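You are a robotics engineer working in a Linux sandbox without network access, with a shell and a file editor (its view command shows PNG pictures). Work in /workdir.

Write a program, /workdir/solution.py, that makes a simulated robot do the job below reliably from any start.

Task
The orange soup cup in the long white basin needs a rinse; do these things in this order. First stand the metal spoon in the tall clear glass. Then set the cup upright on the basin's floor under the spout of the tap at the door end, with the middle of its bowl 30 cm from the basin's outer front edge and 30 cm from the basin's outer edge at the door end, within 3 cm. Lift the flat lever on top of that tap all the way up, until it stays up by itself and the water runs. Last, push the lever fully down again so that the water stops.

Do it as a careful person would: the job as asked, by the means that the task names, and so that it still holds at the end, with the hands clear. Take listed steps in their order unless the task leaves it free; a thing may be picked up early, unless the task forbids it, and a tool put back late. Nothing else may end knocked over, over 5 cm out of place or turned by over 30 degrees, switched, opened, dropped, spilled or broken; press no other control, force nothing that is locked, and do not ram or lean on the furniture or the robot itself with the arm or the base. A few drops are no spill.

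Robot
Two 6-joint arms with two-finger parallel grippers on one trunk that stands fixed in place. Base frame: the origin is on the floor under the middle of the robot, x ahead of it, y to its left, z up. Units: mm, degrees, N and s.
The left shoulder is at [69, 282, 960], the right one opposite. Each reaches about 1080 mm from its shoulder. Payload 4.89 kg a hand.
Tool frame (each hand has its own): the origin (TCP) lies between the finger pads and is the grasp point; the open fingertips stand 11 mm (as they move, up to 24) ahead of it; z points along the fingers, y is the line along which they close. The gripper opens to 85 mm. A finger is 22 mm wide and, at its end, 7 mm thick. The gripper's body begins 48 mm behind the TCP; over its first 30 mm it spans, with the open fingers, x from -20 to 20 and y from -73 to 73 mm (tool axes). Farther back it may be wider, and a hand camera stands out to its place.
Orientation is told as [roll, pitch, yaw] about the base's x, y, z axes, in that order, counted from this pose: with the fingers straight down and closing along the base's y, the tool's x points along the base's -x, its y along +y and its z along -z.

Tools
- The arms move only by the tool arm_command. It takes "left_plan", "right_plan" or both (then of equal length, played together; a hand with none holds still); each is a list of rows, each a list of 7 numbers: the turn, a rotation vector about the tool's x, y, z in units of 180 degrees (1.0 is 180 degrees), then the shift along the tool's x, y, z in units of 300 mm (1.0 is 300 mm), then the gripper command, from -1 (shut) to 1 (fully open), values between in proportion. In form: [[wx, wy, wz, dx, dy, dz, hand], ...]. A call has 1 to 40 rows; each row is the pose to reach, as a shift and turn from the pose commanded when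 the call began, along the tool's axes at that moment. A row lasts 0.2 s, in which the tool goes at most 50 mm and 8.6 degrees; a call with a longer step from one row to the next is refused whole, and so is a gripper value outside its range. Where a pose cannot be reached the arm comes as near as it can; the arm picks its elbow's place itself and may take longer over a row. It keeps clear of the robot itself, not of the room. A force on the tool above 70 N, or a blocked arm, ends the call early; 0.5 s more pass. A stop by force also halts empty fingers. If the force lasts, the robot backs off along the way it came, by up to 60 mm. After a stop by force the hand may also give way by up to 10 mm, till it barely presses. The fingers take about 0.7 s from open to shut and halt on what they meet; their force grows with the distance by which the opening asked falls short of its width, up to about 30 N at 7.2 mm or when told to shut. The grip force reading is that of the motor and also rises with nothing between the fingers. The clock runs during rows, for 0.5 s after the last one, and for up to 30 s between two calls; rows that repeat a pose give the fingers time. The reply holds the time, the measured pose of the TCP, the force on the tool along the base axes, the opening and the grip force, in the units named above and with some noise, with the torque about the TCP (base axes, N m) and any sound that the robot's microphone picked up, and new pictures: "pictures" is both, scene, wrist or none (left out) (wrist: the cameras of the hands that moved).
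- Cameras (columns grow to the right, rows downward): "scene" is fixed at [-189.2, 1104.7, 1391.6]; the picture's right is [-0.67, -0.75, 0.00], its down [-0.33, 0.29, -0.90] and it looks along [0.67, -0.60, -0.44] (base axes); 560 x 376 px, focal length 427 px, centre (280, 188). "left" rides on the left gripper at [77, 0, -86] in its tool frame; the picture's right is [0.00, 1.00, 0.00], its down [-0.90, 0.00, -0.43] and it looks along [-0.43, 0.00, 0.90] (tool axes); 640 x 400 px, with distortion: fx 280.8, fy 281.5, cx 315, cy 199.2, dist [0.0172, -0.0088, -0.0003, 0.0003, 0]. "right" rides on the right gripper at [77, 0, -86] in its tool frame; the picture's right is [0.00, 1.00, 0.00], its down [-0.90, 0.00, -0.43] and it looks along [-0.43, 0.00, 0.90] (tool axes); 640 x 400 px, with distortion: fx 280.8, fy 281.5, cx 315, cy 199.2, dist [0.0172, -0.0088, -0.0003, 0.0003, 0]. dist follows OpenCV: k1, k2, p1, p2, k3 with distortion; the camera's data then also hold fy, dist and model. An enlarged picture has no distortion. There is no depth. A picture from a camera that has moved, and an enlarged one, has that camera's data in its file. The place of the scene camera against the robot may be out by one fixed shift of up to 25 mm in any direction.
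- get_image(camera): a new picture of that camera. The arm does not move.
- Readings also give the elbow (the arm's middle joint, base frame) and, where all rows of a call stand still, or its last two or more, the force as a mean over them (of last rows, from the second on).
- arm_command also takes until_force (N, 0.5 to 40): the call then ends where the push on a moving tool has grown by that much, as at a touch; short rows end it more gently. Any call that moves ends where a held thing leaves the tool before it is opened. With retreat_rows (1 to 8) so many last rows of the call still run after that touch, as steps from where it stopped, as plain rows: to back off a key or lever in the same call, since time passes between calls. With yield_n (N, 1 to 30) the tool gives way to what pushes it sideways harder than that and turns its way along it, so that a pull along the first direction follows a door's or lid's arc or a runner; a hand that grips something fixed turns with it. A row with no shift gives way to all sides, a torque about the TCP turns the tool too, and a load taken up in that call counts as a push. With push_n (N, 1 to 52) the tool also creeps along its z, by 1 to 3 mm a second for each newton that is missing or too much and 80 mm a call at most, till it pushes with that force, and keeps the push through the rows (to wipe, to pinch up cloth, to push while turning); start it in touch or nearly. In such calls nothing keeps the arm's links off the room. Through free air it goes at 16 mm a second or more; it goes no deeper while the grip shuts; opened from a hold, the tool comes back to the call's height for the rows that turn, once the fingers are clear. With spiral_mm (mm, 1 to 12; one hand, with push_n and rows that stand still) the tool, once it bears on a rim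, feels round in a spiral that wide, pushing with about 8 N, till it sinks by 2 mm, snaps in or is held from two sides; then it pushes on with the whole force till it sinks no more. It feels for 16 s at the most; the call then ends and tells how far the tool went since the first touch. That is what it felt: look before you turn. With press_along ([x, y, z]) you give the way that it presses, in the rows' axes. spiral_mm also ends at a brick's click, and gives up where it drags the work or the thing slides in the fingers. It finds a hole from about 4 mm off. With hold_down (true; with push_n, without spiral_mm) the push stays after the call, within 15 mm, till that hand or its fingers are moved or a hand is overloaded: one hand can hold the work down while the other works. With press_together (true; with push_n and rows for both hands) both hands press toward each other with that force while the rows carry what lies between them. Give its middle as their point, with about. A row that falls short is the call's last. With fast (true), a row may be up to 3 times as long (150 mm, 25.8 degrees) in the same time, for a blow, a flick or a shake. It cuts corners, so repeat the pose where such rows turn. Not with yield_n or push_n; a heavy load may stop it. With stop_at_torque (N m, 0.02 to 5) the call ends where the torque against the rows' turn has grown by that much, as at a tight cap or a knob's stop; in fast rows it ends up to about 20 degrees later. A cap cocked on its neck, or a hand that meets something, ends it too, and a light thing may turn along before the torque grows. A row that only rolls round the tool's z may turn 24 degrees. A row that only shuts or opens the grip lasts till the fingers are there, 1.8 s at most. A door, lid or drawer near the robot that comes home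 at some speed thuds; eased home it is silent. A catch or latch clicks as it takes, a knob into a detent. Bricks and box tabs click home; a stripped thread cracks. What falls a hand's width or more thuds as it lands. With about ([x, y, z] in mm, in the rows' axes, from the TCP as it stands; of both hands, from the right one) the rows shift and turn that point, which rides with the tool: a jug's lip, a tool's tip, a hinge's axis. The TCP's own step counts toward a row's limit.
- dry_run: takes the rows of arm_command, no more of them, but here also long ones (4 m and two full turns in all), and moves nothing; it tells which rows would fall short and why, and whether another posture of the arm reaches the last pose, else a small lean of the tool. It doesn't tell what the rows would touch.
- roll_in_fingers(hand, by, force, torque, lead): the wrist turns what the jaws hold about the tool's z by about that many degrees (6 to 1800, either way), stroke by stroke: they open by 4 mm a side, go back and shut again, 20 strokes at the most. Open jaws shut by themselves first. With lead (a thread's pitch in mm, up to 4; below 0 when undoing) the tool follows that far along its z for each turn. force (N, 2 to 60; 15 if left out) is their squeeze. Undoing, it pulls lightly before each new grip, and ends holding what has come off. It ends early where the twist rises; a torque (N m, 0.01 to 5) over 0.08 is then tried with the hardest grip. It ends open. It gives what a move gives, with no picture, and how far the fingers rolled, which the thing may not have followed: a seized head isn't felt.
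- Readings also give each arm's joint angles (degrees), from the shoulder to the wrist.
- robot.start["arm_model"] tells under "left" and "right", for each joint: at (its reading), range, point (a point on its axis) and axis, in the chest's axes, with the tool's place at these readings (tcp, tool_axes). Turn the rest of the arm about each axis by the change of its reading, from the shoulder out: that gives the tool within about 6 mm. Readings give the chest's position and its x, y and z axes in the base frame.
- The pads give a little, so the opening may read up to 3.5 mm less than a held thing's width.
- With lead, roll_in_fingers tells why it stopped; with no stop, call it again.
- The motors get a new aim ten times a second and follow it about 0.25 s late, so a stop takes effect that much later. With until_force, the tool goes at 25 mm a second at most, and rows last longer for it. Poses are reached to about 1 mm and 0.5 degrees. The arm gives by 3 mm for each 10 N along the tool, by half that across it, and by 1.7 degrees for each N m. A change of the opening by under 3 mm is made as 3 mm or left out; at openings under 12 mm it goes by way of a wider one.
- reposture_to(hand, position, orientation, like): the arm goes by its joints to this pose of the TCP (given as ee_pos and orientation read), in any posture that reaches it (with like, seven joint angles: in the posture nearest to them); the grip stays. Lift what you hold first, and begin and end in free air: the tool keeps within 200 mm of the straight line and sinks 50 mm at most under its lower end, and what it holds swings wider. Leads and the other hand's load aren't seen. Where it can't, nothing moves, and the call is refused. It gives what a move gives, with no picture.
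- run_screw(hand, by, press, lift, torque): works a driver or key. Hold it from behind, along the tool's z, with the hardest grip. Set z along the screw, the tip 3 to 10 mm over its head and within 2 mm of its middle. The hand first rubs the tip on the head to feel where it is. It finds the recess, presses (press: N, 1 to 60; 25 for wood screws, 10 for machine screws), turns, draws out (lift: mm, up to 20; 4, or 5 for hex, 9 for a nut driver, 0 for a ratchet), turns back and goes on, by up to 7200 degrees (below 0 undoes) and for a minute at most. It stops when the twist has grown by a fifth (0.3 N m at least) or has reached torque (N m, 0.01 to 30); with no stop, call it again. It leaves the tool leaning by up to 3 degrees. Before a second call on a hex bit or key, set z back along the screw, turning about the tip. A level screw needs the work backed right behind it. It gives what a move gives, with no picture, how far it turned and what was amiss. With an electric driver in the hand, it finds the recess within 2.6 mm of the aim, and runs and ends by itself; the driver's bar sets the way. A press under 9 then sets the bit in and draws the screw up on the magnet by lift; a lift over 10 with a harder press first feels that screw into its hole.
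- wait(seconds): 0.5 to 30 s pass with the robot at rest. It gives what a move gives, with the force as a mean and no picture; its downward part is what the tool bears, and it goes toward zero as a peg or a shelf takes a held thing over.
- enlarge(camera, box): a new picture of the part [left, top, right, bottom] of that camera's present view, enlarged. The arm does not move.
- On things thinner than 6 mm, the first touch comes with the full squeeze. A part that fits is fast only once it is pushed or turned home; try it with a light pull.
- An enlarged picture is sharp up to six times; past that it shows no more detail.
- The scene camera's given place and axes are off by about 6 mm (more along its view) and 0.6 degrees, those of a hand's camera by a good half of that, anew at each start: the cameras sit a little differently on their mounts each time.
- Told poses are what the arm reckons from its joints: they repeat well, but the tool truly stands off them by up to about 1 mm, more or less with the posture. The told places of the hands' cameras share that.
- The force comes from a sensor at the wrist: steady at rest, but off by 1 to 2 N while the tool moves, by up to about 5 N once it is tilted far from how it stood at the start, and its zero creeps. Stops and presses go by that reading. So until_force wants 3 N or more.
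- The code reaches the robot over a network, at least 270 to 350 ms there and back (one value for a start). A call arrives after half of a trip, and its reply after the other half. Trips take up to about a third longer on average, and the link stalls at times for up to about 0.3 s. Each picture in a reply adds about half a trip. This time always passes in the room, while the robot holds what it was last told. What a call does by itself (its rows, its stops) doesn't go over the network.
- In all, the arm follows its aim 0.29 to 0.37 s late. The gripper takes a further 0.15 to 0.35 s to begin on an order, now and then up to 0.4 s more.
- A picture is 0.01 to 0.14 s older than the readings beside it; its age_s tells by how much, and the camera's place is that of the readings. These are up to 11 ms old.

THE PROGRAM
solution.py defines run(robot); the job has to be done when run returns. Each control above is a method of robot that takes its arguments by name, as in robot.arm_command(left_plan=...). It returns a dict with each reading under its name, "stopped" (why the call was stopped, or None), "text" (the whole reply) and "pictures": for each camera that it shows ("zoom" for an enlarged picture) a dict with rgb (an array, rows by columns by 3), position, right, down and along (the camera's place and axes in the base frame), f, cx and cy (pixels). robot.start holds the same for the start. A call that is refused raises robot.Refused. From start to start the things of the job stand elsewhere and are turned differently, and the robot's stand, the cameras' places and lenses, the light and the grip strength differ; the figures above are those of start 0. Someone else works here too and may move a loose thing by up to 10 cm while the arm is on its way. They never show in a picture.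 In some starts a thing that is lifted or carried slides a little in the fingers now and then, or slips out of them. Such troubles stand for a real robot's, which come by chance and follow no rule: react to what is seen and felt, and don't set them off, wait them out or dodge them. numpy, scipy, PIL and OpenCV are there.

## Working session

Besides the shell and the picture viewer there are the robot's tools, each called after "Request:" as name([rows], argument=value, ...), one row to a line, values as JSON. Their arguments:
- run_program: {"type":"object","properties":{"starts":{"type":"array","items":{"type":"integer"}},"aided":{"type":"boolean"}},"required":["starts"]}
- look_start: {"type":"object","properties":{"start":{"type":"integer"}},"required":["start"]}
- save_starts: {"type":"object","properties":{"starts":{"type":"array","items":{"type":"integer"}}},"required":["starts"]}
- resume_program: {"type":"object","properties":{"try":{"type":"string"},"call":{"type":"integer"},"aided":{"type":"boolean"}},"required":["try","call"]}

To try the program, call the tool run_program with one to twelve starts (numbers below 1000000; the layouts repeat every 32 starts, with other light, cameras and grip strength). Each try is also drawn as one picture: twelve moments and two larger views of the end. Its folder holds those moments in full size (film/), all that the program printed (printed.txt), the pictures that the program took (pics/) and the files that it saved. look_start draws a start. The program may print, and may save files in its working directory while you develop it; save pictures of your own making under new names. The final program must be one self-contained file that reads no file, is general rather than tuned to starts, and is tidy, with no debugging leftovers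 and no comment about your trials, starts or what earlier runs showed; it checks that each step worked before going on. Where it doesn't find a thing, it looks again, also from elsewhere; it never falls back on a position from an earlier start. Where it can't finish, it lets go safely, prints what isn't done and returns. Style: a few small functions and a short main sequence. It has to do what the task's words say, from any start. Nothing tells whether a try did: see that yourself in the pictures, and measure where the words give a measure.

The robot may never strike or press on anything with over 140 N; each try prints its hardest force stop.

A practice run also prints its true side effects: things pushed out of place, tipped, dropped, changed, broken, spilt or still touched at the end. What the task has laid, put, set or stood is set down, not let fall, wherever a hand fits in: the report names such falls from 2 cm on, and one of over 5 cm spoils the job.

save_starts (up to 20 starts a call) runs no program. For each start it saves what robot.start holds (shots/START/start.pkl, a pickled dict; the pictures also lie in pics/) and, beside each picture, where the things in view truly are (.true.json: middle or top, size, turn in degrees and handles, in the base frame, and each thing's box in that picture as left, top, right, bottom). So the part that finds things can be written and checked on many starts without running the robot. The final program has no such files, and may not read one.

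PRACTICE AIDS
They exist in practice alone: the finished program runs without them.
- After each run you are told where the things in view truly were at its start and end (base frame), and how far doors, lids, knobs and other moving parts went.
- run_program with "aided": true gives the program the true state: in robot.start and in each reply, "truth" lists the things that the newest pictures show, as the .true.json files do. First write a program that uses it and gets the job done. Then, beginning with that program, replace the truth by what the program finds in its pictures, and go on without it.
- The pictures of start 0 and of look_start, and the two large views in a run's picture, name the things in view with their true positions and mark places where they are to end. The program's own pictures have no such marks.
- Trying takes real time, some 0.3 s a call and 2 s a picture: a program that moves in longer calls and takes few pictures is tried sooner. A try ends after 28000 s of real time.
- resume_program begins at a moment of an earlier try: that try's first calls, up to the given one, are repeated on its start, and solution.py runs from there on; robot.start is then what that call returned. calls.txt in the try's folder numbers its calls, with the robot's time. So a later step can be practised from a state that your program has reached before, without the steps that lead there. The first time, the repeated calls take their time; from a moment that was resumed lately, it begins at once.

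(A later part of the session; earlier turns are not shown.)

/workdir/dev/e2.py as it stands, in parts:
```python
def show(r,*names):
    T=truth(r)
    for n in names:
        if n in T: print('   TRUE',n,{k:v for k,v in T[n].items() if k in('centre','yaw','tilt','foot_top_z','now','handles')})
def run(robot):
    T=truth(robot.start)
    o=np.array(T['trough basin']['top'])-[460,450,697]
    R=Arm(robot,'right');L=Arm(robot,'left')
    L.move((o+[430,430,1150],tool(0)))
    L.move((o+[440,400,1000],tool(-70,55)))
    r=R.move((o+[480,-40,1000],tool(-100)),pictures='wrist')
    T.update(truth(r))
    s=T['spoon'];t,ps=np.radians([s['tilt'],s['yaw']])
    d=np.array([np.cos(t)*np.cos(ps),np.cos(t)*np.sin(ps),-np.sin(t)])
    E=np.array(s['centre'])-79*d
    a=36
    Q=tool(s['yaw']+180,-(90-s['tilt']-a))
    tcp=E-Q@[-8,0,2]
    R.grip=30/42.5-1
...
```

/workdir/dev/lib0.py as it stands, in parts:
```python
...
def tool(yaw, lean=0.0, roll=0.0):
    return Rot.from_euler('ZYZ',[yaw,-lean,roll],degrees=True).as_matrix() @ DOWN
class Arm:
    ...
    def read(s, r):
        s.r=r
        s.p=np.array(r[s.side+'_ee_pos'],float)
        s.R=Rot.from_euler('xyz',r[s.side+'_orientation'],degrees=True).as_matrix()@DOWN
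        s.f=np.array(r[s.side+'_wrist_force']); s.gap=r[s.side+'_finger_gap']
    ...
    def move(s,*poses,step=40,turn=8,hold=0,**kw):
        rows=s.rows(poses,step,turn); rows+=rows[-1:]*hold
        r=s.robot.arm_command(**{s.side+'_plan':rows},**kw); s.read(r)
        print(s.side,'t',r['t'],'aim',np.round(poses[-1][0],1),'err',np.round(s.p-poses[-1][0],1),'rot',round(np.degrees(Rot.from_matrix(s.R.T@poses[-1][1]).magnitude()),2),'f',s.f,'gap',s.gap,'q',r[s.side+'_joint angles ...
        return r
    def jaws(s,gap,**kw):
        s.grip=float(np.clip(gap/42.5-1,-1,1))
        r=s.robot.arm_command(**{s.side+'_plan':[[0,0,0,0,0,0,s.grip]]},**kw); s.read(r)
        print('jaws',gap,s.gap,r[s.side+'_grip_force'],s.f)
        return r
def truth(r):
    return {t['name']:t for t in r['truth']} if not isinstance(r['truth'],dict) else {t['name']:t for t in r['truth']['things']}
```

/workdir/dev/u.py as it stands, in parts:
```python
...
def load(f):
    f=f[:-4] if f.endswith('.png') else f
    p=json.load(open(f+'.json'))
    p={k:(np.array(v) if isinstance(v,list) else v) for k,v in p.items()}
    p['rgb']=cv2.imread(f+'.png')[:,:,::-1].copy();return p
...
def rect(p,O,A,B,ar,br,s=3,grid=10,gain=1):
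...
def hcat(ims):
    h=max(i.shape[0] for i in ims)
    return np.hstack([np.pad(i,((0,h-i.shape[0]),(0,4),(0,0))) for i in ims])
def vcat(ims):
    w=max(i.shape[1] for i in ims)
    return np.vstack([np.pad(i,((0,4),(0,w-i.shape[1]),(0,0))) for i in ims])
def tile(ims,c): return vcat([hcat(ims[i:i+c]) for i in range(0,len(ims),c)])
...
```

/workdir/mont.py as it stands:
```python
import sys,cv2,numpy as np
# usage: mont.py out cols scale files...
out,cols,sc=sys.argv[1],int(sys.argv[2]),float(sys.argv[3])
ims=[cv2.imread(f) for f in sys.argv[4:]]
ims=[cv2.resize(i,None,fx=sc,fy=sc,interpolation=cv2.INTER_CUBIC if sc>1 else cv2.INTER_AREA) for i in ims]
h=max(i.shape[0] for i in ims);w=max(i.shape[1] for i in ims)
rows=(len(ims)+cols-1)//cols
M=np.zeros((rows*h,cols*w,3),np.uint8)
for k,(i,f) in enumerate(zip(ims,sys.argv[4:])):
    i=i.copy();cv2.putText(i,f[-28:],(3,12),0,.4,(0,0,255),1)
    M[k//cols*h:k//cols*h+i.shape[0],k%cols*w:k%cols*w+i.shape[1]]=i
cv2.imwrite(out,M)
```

Request:
run_program(starts=[0], aided=true)

```text
start 0: the program crashed; ended at 30 s after 13 calls; force stops 2, the hardest at 100 N; side effects: none; picture: runs/005_start0/film.png
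truly, at the start (base frame, mm): spoon middle [538.0, 1.0, 755.0], turned 71.0 degrees; tall glass middle [712.0, -76.0, 873.0], turned -122.0 degrees; soup cup middle [539.0, 9.0, 736.0], turned -108.0 degrees; trough basin top [460.0, 450.0, 697.0], turned -180.0 degrees; right basin tap lever middle [672.0, 128.0, 976.0], turned to -0.0 degrees (shut 0.0, open 28.0); wet wipes pack middle [673.0, 365.0, 1263.0], turned -90.0 degrees; toothbrush cup middle [672.0, -88.0, 1287.0], turned -172.0 degrees; mild shampoo pump middle [688.0, 364.0, 1019.0], slid to -0.0 (shut 0.0, open 14.0); cream tin middle [672.0, 45.0, 1237.0], turned 180.0 degrees; cream tin lid middle [672.0, 45.0, 1249.0], turned 180.0 degrees; door handle middle [574.0, -359.0, 1061.0], turned to -0.0 degrees (shut 0.0, open 35.0); hand soap pump middle [687.0, 497.0, 974.0], slid to -0.0 (shut 0.0, open 14.0); right basin tap temperature knob middle [690.0, 135.0, 951.0], turned to -22.0 degrees (shut -50.0, open 50.0); mild shampoo bottle middle [692.0, 362.0, 885.0], turned -88.0 degrees
truly, at the end (base frame, mm): spoon middle [551.0, 1.0, 755.0], turned 104.0 degrees; tall glass middle [712.0, -76.0, 873.0], turned -122.0 degrees; soup cup middle [539.0, 9.0, 736.0], turned -108.0 degrees; trough basin top [460.0, 450.0, 697.0], turned -180.0 degrees; right basin tap lever middle [672.0, 128.0, 976.0], turned to -0.0 degrees (shut 0.0, open 28.0); toothbrush cup middle [672.0, -88.0, 1287.0], turned -172.0 degrees; cream tin middle [672.0, 45.0, 1237.0], turned 180.0 degrees; cream tin lid middle [672.0, 45.0, 1249.0], turned 180.0 degrees; mild shampoo pump middle [688.0, 364.0, 1019.0], slid to -0.0 (shut 0.0, open 14.0); hand soap pump middle [687.0, 497.0, 974.0], slid to -0.0 (shut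 0.0, open 14.0); door handle middle [574.0, -359.0, 1061.0], turned to -0.0 degrees (shut 0.0, open 35.0); mild shampoo bottle middle [692.0, 362.0, 885.0], turned -88.0 degrees; hand soap bottle middle [692.0, 495.0, 862.0], turned -85.0 degrees; right basin tap temperature knob middle [690.0, 135.0, 951.0], turned to -22.0 degrees (shut -50.0, open 50.0); wet wipes pack middle [673.0, 365.0, 1263.0], turned -90.0 degrees; left basin tap lever middle [672.0, 752.0, 976.0], turned to -0.0 degrees (shut 0.0, open 28.0)
truly, parts that move: right basin tap lever turns from 0 (shut) to 28 (open) degrees: -0 at the start, -0 to -0 on the way, -0 at the end; mild shampoo pump slides from 0 (shut) to 14 (open) mm: -0 at the start, -0 to -0 on the way, -0 at the end; door handle turns from 0 (shut) to 35 (open) degrees: -0 at the start, -0 to -0 on the way, -0 at the end; hand soap pump slides from 0 (shut) to 14 (open) mm: -0 at the start, -0 to -0 on the way, -0 at the end; right basin tap temperature knob turns from -50 (shut) to 50 (open) degrees: -22 at the start, -22 to -22 on the way, -22 at the end; left basin tap lever turns from 0 (shut) to 28 (open) degrees: -0 at the start, -0 to -0 on the way, -0 at the end; left basin tap temperature knob turns from -50 (shut) to 50 (open) degrees: 22 at the start, 22 to 22 on the way, 22 at the end; vanity upper right drawer slides from 0 (shut) to 370 (open) mm: 0 at the start, 0 to 0 on the way, 0 at the end
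ght_joint angles: [19.8, 15.5, 0.0, 114.2, 140.5, 76.6, 130.1]
right_elbow: [163.9, -374.9, 1370.0]
right joints allow a turn about the tool's z of: [40.0, -300.0]
chest position: [-0.2, 0.1, 960.1]
chest axes: [[1.0, 0.0, 0.0], [0.0, 1.0, 0.0], [0.0, 0.0, 1.0]]
stopped in row 6 (right hand): the held thing left the tool; the commanded pose is now the measured one
right t 23.2 aim [ 576.1 -139.4 1028. ] err [ 0.4 -0.3  0.3] rot 0.1 f [ 0.4  0.7 -1. ] gap 0.0 q [12.1, 2.4, 0.0, 121.4, 159.2, 82.4, -10.5] None
   TRUE spoon {'centre': [551.0, 1.0, 755.0], 'yaw': 104.0, 'tilt': 37, 'foot_top_z': [705.0, 805.0]}
   TRUE tall glass {'centre': [712.0, -76.0, 873.0], 'yaw': -122.0, 'tilt': 0, 'foot_top_z': [778.0, 968.0]}
right t 26.7 aim [ 704.7  -79.4 1138. ] err [-76.8 -35.6   1.4] rot 1.88 f [-1.7  0.2 -0.3] gap 0.0 q [13.8, 3.2, 0.0, 103.7, 144.3, 83.7, -8.6] stopped in row 10 (right hand): the force on the tool passed its limit at 70 N (the readings are from after the stop); the commanded pose is now the measured one
   TRUE spoon {'centre': [551.0, 1.0, 755.0], 'yaw': 104.0, 'tilt': 37, 'foot_top_z': [705.0, 805.0]}
   TRUE tall glass {'centre': [712.0, -76.0, 873.0], 'yaw': -122.0, 'tilt': 0, 'foot_top_z': [778.0, 968.0]}
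right t 29.1 aim [708.4 -77.7 988. ] err [-71.5 -34.3 153. ] rot 8.11 f [-3.6  0.  -0.1] gap 0.0 q [14.1, 3.9, 0.0, 106.7, 154.2, 84.2, -8.1] stopped in row 4 (right hand): the force on the tool passed its limit at 100 N (the readings are from after the stop); the commanded pose is now the measured one
   TRUE spoon {'centre': [551.0, 1.0, 755.0], 'yaw': 104.0, 'tilt': 37, 'foot_top_z': [705.0, 805.0]}
   TRUE tall glass {'centre': [712.0, -76.0, 873.0], 'yaw': -122.0, 'tilt': 0, 'foot_top_z': [778.0, 968.0]}
Traceback (most recent call last):
  File "solution.py", line 71, in run
    r=R.move((G+0*u+[0,0,-12],Q),step=5,until_force=3,pictures='wrist');show(r,'spoon','tall glass')
  File "solution.py", line 28, in move
    r=s.robot.arm_command(**{s.side+'_plan':rows},**kw); s.read(r)
Refused: the rows must be a list of 1 to 40 entries
```

```bash
cd /workdir; grep -E "^(right t|jaws|   TRUE sp)" runs/005_start0/printed.txt | cut -c1-220 | head -9; ls runs/005_start0/pics/*.png runs/005_start0/film| xargs -n1 basename | xargs; python3 mont.py /tmp/m.png 3 0.8 $(ls runs/005_start0/pics/*.png | grep -v /000_ | sed -n '2,5p;7p;9p')
```

```text
right t 8.7 aim [ 480.  -40. 1000.] err [ 0.5 -0.2  0.2] rot 0.3 f [-0.2  0.   0.1] gap 85.3 q [28.3, 11.2, 0.0, 98.9, 110.1, 89.7, 128.4] None
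right t 11.4 aim [514.  -68.6 864.2] err [-0.1 -0.4  0.5] rot 0.22 f [-0.3  0.6  0. ] gap 30.3 q [18.4, 18.1, 0.0, 118.8, 147.5, 76.8, 128.6] None
right t 13.6 aim [519.8 -52.  806.8] err [-0.4  0.1 -0.4] rot 0.3 f [0. 1. 0.] gap 30.3 q [20.1, 26.5, 0.0, 118.5, 156.0, 77.1, 130.3] None
jaws 0 6.8 30.3 [-0.4  1.   0.2]
   TRUE spoon {'centre': [538.0, 1.0, 755.0], 'yaw': 71.0, 'tilt': 37, 'foot_top_z': [705.0, 804.0]}
right t 18.3 aim [519.8 -52.  906.8] err [ 0.6 -0.3 -0.1] rot 0.16 f [-0.5  1.2 -0.8] gap 0.0 q [19.8, 15.5, 0.0, 114.2, 140.5, 76.6, 130.1] stopped in row 6 (right hand): the held thing left the tool; the commanded pose
   TRUE spoon {'centre': [551.0, 1.0, 755.0], 'yaw': 104.0, 'tilt': 37, 'foot_top_z': [705.0, 805.0]}
right t 23.2 aim [ 576.1 -139.4 1028. ] err [ 0.4 -0.3  0.3] rot 0.1 f [ 0.4  0.7 -1. ] gap 0.0 q [12.1, 2.4, 0.0, 121.4, 159.2, 82.4, -10.5] None
   TRUE spoon {'centre': [551.0, 1.0, 755.0], 'yaw': 104.0, 'tilt': 37, 'foot_top_z': [705.0, 805.0]}
000_left.png 000_right.png 000_scene.png 003_right.png 005_right.png 006_right.png 007_right.png 009_right.png 010_right.png 012_left.png 013_right.png 014_left.png 015_right.png film: 00_0s.png 01_0s.png 02_9s.png 03_9s.png 04_16s.png 05_16s.png 06_23s.png 07_23s.png 08_29s.png 09_29s.png 10_30s.png 11_30s.png
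```

View /tmp/m.png

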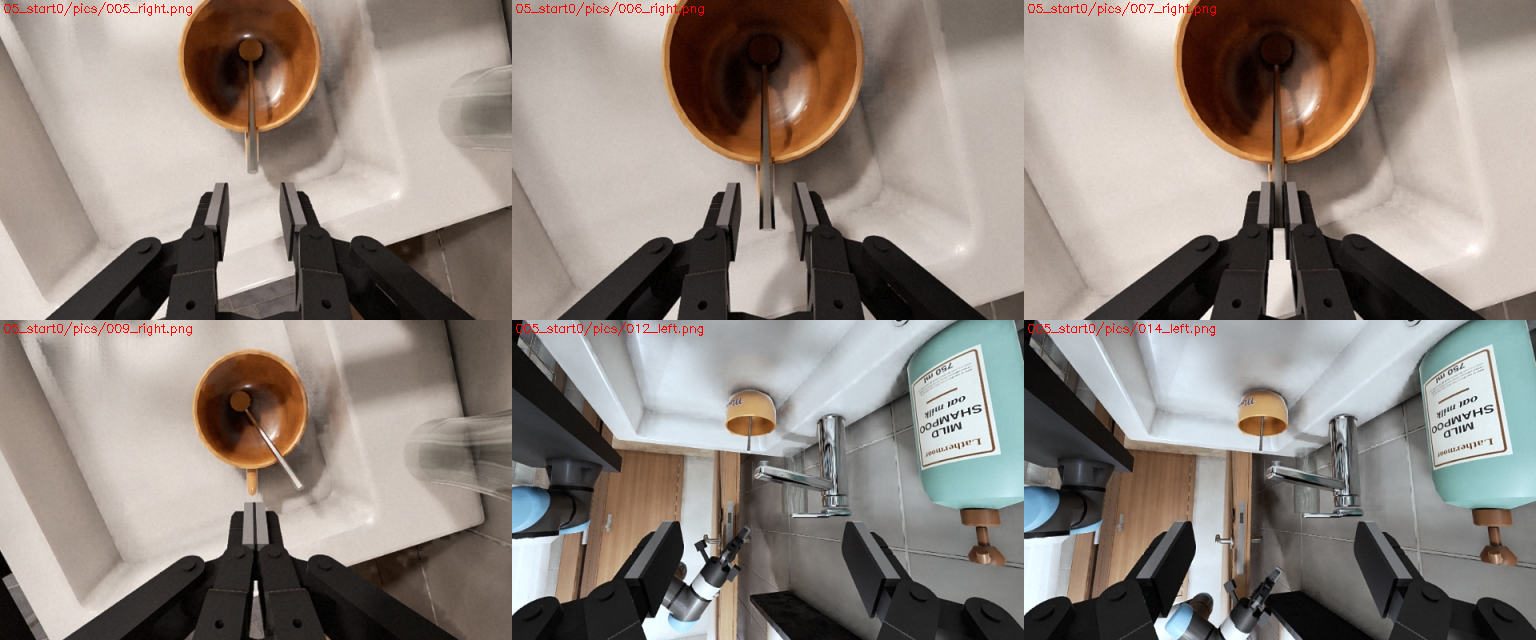

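View /workdir/runs/005_start0/film.png

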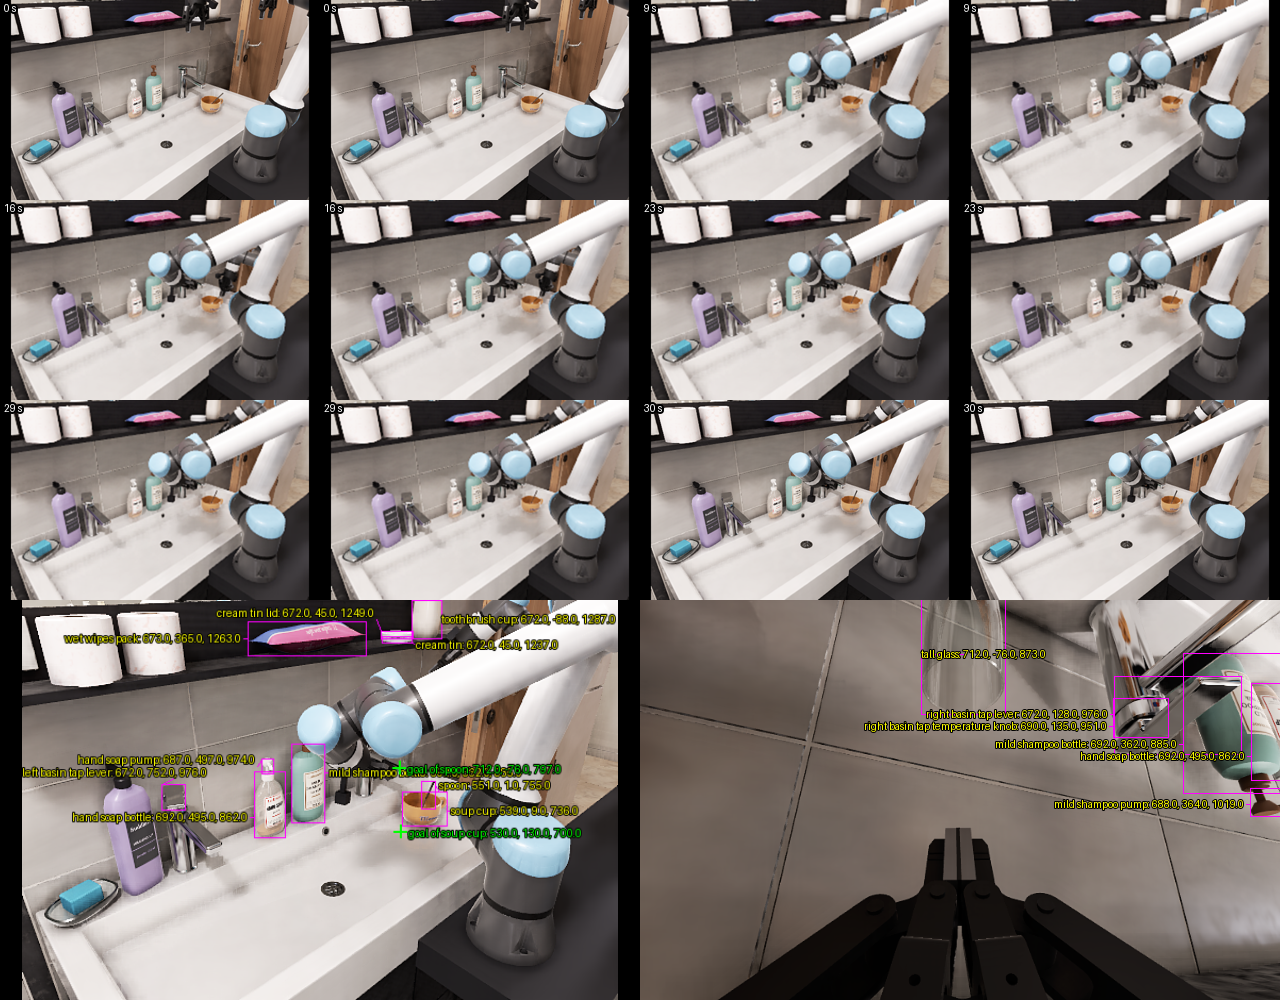

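```bash
cd /workdir; cat > /tmp/a.py <<'E'
import sys;sys.path.insert(0,'dev')
from u import *
ims=[]
for f in ['shots/3/pics/000_scene','shots/9/pics/000_scene','runs/005_start0/pics/012_left','runs/004_start0/pics/019_left','shots/21/pics/000_scene','shots/13/pics/000_scene']:
    p=load(f)
    ims.append(rect(p,[0,-170,0],[1,0,0],[0,0,1],(560,790),(1150,1290),2.2))
cv2.imwrite('/tmp/m.png',tile(ims,3))
E
python3 /tmp/a.py
```

```text
(no output)
```

View /tmp/m.png

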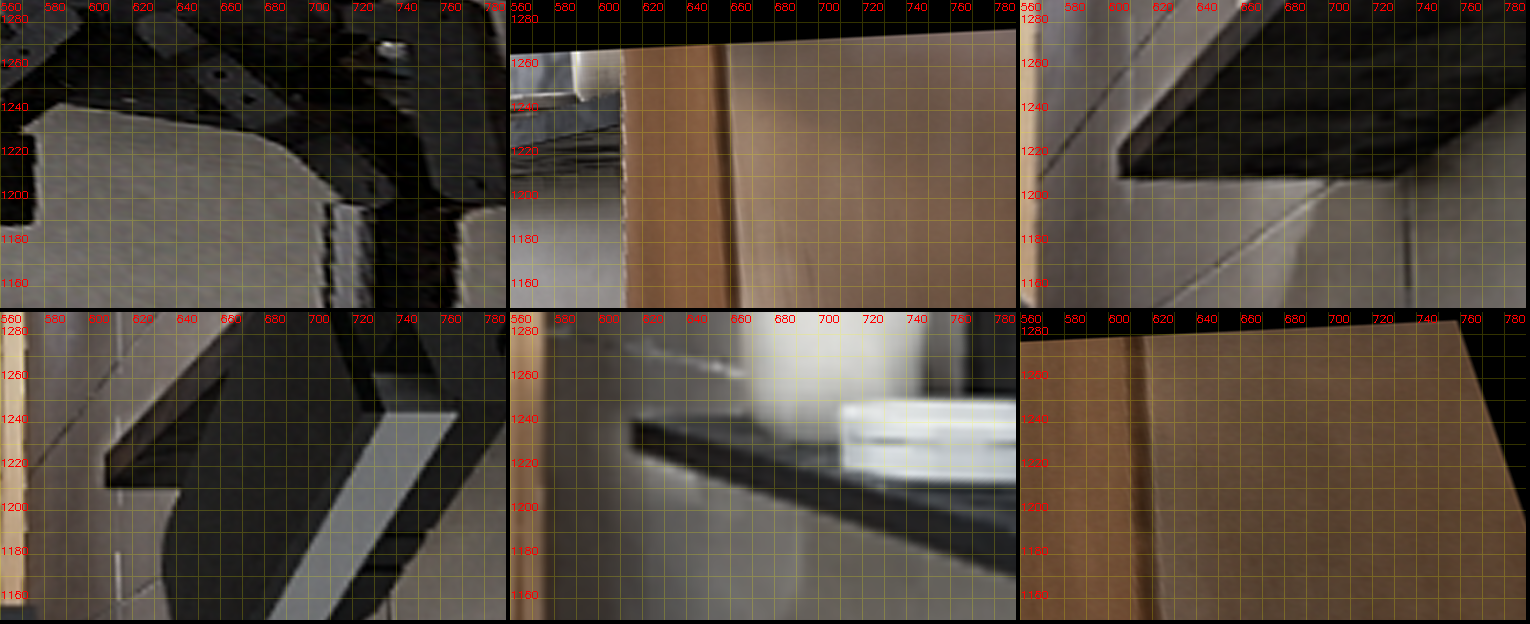

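```bash
cd /workdir; python3 - <<'E'
s=open('dev/e2.py').read()
a=s.index("    r=R.move((o+[480,-40,1000]");b=s.index("    # cup")
new='''    a=45
    for attempt in range(4):
        R.grip=30/42.5-1
        r=R.move((o+[500,-50,920],tool(-100)),pictures='wrist')
        T.update(truth(r))
        s=T['spoon'];t,ps=np.radians([s['tilt'],s['yaw']]);show(r,'spoon','soup cup','tall glass')
        if s['tilt']<20: return
        d=np.array([np.cos(t)*np.cos(ps),np.cos(t)*np.sin(ps),-np.sin(t)])
        E=np.array(s['centre'])-79*d
        Q=tool(s['yaw']+180,-(90-s['tilt']-a))
        END=np.array([-6,0,7.])
        tcp=E-Q@END
        R.move((tcp-50*Q[:,2],Q),(tcp,Q),step=15)
        r=R.jaws(0)
        r=R.move((tcp+[0,0,100],Q),step=20,hold=5,pictures='wrist');show(r,'spoon','soup cup')
        if R.gap>3: break
    else: return
    def inhand(r):
        s=truth(r).get('spoon')
        if not s: return
        t,ps=np.radians([s['tilt'],s['yaw']]);d=np.array([np.cos(t)*np.cos(ps),np.cos(t)*np.sin(ps),-np.sin(t)])
        print('   INHAND',(R.R.T@(s['centre']-R.p)).round(1),(R.R.T@d).round(2),s['foot_top_z'],s['tilt'])
    inhand(r)
    yaw=25
    u=np.array([np.cos(np.radians(yaw)),np.sin(np.radians(yaw)),0])
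    r=R.move((o+[500,-60,1000],tool(yaw,a)),pictures='wrist');inhand(r)
    if R.gap<3: return
    T.update(truth(r));G=np.array(T['tall glass']['centre']);G[2]=968
    D=np.array([np.sin(np.radians(a)),0,np.cos(np.radians(a))])
    def entry(depth):
        beta=np.interp(depth,[0,40,90,160],[30,25,12,0]);Q=tool(yaw,a+beta)
        return G-np.interp(depth,[0,40,90,150],[4,10,10,0])*u-Q@(END+(158-depth)*D),Q
    p,Q=entry(-25)
    r=R.move((p-100*u,Q),(p,Q),step=25,pictures='wrist');inhand(r);show(r,'tall glass')
    if r['stopped']: return
    robot.get_image(camera='left')
    r=R.move(*[entry(x) for x in range(0,141,20)],step=12,pictures='wrist');inhand(r);show(r,'tall glass')
    if r['stopped']: return
    for x in (152,158,162,166):
        r=R.move(entry(x),step=4,until_force=3,hold=2,pictures='wrist');inhand(r);show(r,'tall glass')
        if r['stopped']: break
    robot.enlarge(camera='left',box=[300,140,440,260])
    r=R.jaws(13,pictures='wrist');show(r,'spoon','tall glass');print(r['text'][-100:])
    r=R.move((R.p+[0,0,35]-10*u,R.R),(G-150*u+[0,0,60],R.R),step=20,pictures='wrist');show(r,'spoon','tall glass')
    if r['stopped']: return
'''
open('dev/e2.py','w').write(s[:a]+new+s[b:])
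E
cat dev/lib0.py dev/e2.py > solution.py; cat >> solution.py <<'E'
_run=run
def run(robot):
    import contextlib
    with open('log.txt','w') as f, contextlib.redirect_stdout(f): _run(robot)
E
```

```text
(no output)
```

Request:
run_program(starts=[0,8], aided=true)

```text
start 0: the program ran to its end; ended at 30 s after 10 calls; force stops 0; side effects: spoon is still touched; picture: runs/006_start0/film.png
truly, at the start (base frame, mm): spoon middle [538.0, 1.0, 755.0], turned 71.0 degrees; tall glass middle [712.0, -76.0, 873.0], turned -122.0 degrees; soup cup middle [539.0, 9.0, 736.0], turned -108.0 degrees; trough basin top [460.0, 450.0, 697.0], turned -180.0 degrees; right basin tap lever middle [672.0, 128.0, 976.0], turned to -0.0 degrees (shut 0.0, open 28.0); wet wipes pack middle [673.0, 365.0, 1263.0], turned -90.0 degrees; toothbrush cup middle [672.0, -88.0, 1287.0], turned -172.0 degrees; mild shampoo pump middle [688.0, 364.0, 1019.0], slid to -0.0 (shut 0.0, open 14.0); cream tin middle [672.0, 45.0, 1237.0], turned 180.0 degrees; cream tin lid middle [672.0, 45.0, 1249.0], turned 180.0 degrees; door handle middle [574.0, -359.0, 1061.0], turned to -0.0 degrees (shut 0.0, open 35.0); hand soap pump middle [687.0, 497.0, 974.0], slid to -0.0 (shut 0.0, open 14.0); right basin tap temperature knob middle [690.0, 135.0, 951.0], turned to -22.0 degrees (shut -50.0, open 50.0); mild shampoo bottle middle [692.0, 362.0, 885.0], turned -88.0 degrees
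truly, at the end (base frame, mm): spoon middle [687.0, -82.0, 973.0], turned 26.0 degrees; tall glass middle [712.0, -76.0, 873.0], turned -122.0 degrees; soup cup middle [539.0, 9.0, 736.0], turned -108.0 degrees; trough basin top [460.0, 450.0, 697.0], turned -180.0 degrees; right basin tap lever middle [672.0, 128.0, 976.0], turned to -0.0 degrees (shut 0.0, open 28.0); toothbrush cup middle [672.0, -88.0, 1287.0], turned -172.0 degrees; cream tin middle [672.0, 45.0, 1237.0], turned 180.0 degrees; cream tin lid middle [672.0, 45.0, 1249.0], turned 180.0 degrees; mild shampoo pump middle [688.0, 364.0, 1019.0], slid to -0.0 (shut 0.0, open 14.0); right basin tap temperature knob middle [690.0, 135.0, 951.0], turned to -22.0 degrees (shut -50.0, open 50.0); door handle middle [600.0, -356.0, 1061.0], turned to -0.0 degrees (shut 0.0, open 35.0); hand soap pump middle [687.0, 497.0, 974.0], slid to -0.0 (shut 0.0, open 14.0); mild shampoo bottle middle [692.0, 362.0, 885.0], turned -88.0 degrees; hand soap bottle middle [692.0, 495.0, 862.0], turned -85.0 degrees; wet wipes pack middle [673.0, 365.0, 1263.0], turned -90.0 degrees; left basin tap lever middle [672.0, 752.0, 976.0], turned to -0.0 degrees (shut 0.0, open 28.0)
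truly, parts that move: right basin tap lever turns from 0 (shut) to 28 (open) degrees: -0 at the start, -0 to -0 on the way, -0 at the end; mild shampoo pump slides from 0 (shut) to 14 (open) mm: -0 at the start, -0 to -0 on the way, -0 at the end; door handle turns from 0 (shut) to 35 (open) degrees: -0 at the start, -0 to -0 on the way, -0 at the end; hand soap pump slides from 0 (shut) to 14 (open) mm: -0 at the start, -0 to -0 on the way, -0 at the end; right basin tap temperature knob turns from -50 (shut) to 50 (open) degrees: -22 at the start, -22 to -22 on the way, -22 at the end; left basin tap lever turns from 0 (shut) to 28 (open) degrees: -0 at the start, -0 to -0 on the way, -0 at the end; vanity upper right drawer slides from 0 (shut) to 370 (open) mm: 0 at the start, 0 to 0 on the way, 0 at the end; left basin tap temperature knob turns from -50 (shut) to 50 (open) degrees: 22 at the start, 22 to 22 on the way, 22 at the end

start 8: the program ran to its end; ended at 123 s after 54 calls; force stops 0; side effects: none; picture: runs/006_start8/film.png
truly, at the start (base frame, mm): spoon middle [488.0, 1.0, 755.0], turned 71.0 degrees; tall glass middle [635.0, 69.0, 873.0], turned 179.0 degrees; soup cup middle [489.0, 9.0, 736.0], turned -108.0 degrees; trough basin top [410.0, 450.0, 697.0], turned 180.0 degrees; right basin tap lever middle [622.0, 128.0, 976.0], turned to -0.0 degrees (shut 0.0, open 28.0); wet wipes pack middle [623.0, 365.0, 1263.0], turned -90.0 degrees; toothbrush cup middle [622.0, -88.0, 1287.0], turned -172.0 degrees; toothbrush middle [634.0, -87.0, 1331.0], turned 50.0 degrees; toothbrush middle [644.0, -76.0, 1330.0], turned 9.0 degrees; cream tin middle [622.0, 45.0, 1237.0], turned 180.0 degrees; cream tin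 lid middle [622.0, 45.0, 1249.0], turned 180.0 degrees; mild shampoo pump middle [638.0, 364.0, 1019.0], slid to -0.0 (shut 0.0, open 14.0); door handle middle [524.0, -359.0, 1061.0], turned to -0.0 degrees (shut 0.0, open 35.0); right basin tap temperature knob middle [640.0, 135.0, 951.0], turned to -22.0 degrees (shut -50.0, open 50.0); hand soap pump middle [637.0, 497.0, 974.0], slid to -0.0 (shut 0.0, open 14.0); mild shampoo bottle middle [642.0, 362.0, 885.0], turned -88.0 degrees
truly, at the end (base frame, mm): spoon middle [635.0, 70.0, 873.0], turned 21.0 degrees; tall glass middle [635.0, 69.0, 873.0], turned 179.0 degrees; soup cup middle [477.0, 117.0, 734.0], turned -103.0 degrees; trough basin top [410.0, 450.0, 697.0], turned 180.0 degrees; right basin tap lever middle [622.0, 128.0, 976.0], turned to -0.0 degrees (shut 0.0, open 28.0); right basin tap temperature knob middle [640.0, 135.0, 951.0], turned to -19.9 degrees (shut -50.0, open 50.0); mild shampoo pump middle [638.0, 364.0, 1019.0], slid to -0.0 (shut 0.0, open 14.0); hand soap pump middle [637.0, 497.0, 974.0], slid to -0.0 (shut 0.0, open 14.0); mild shampoo bottle middle [642.0, 362.0, 885.0], turned -88.0 degrees; cream tin middle [622.0, 45.0, 1237.0], turned 180.0 degrees; hand soap bottle middle [642.0, 495.0, 862.0], turned -85.0 degrees; cream tin lid middle [622.0, 45.0, 1249.0], turned 180.0 degrees; wet wipes pack middle [623.0, 365.0, 1263.0], turned -90.0 degrees; toothbrush cup middle [622.0, -88.0, 1287.0], turned -172.0 degrees; toothbrush middle [644.0, -76.0, 1330.0], turned 9.0 degrees; toothbrush middle [634.0, -87.0, 1331.0], turned 50.0 degrees
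truly, parts that move: right basin tap lever turns from 0 (shut) to 28 (open) degrees: -0 at the start, -0 to 28 on the way, -0 at the end; mild shampoo pump slides from 0 (shut) to 14 (open) mm: -0 at the start, -0 to -0 on the way, -0 at the end; door handle turns from 0 (shut) to 35 (open) degrees: -0 at the start, -0 to -0 on the way, -0 at the end; right basin tap temperature knob turns from -50 (shut) to 50 (open) degrees: -22 at the start, -22 to -19.6 on the way, -19.9 at the end; hand soap pump slides from 0 (shut) to 14 (open) mm: -0 at the start, -0 to -0 on the way, -0 at the end; left basin tap lever turns from 0 (shut) to 28 (open) degrees: -0 at the start, -0 to -0 on the way, -0 at the end; left basin tap temperature knob turns from -50 (shut) to 50 (open) degrees: 22 at the start, 22 to 22 on the way, 22 at the end
```

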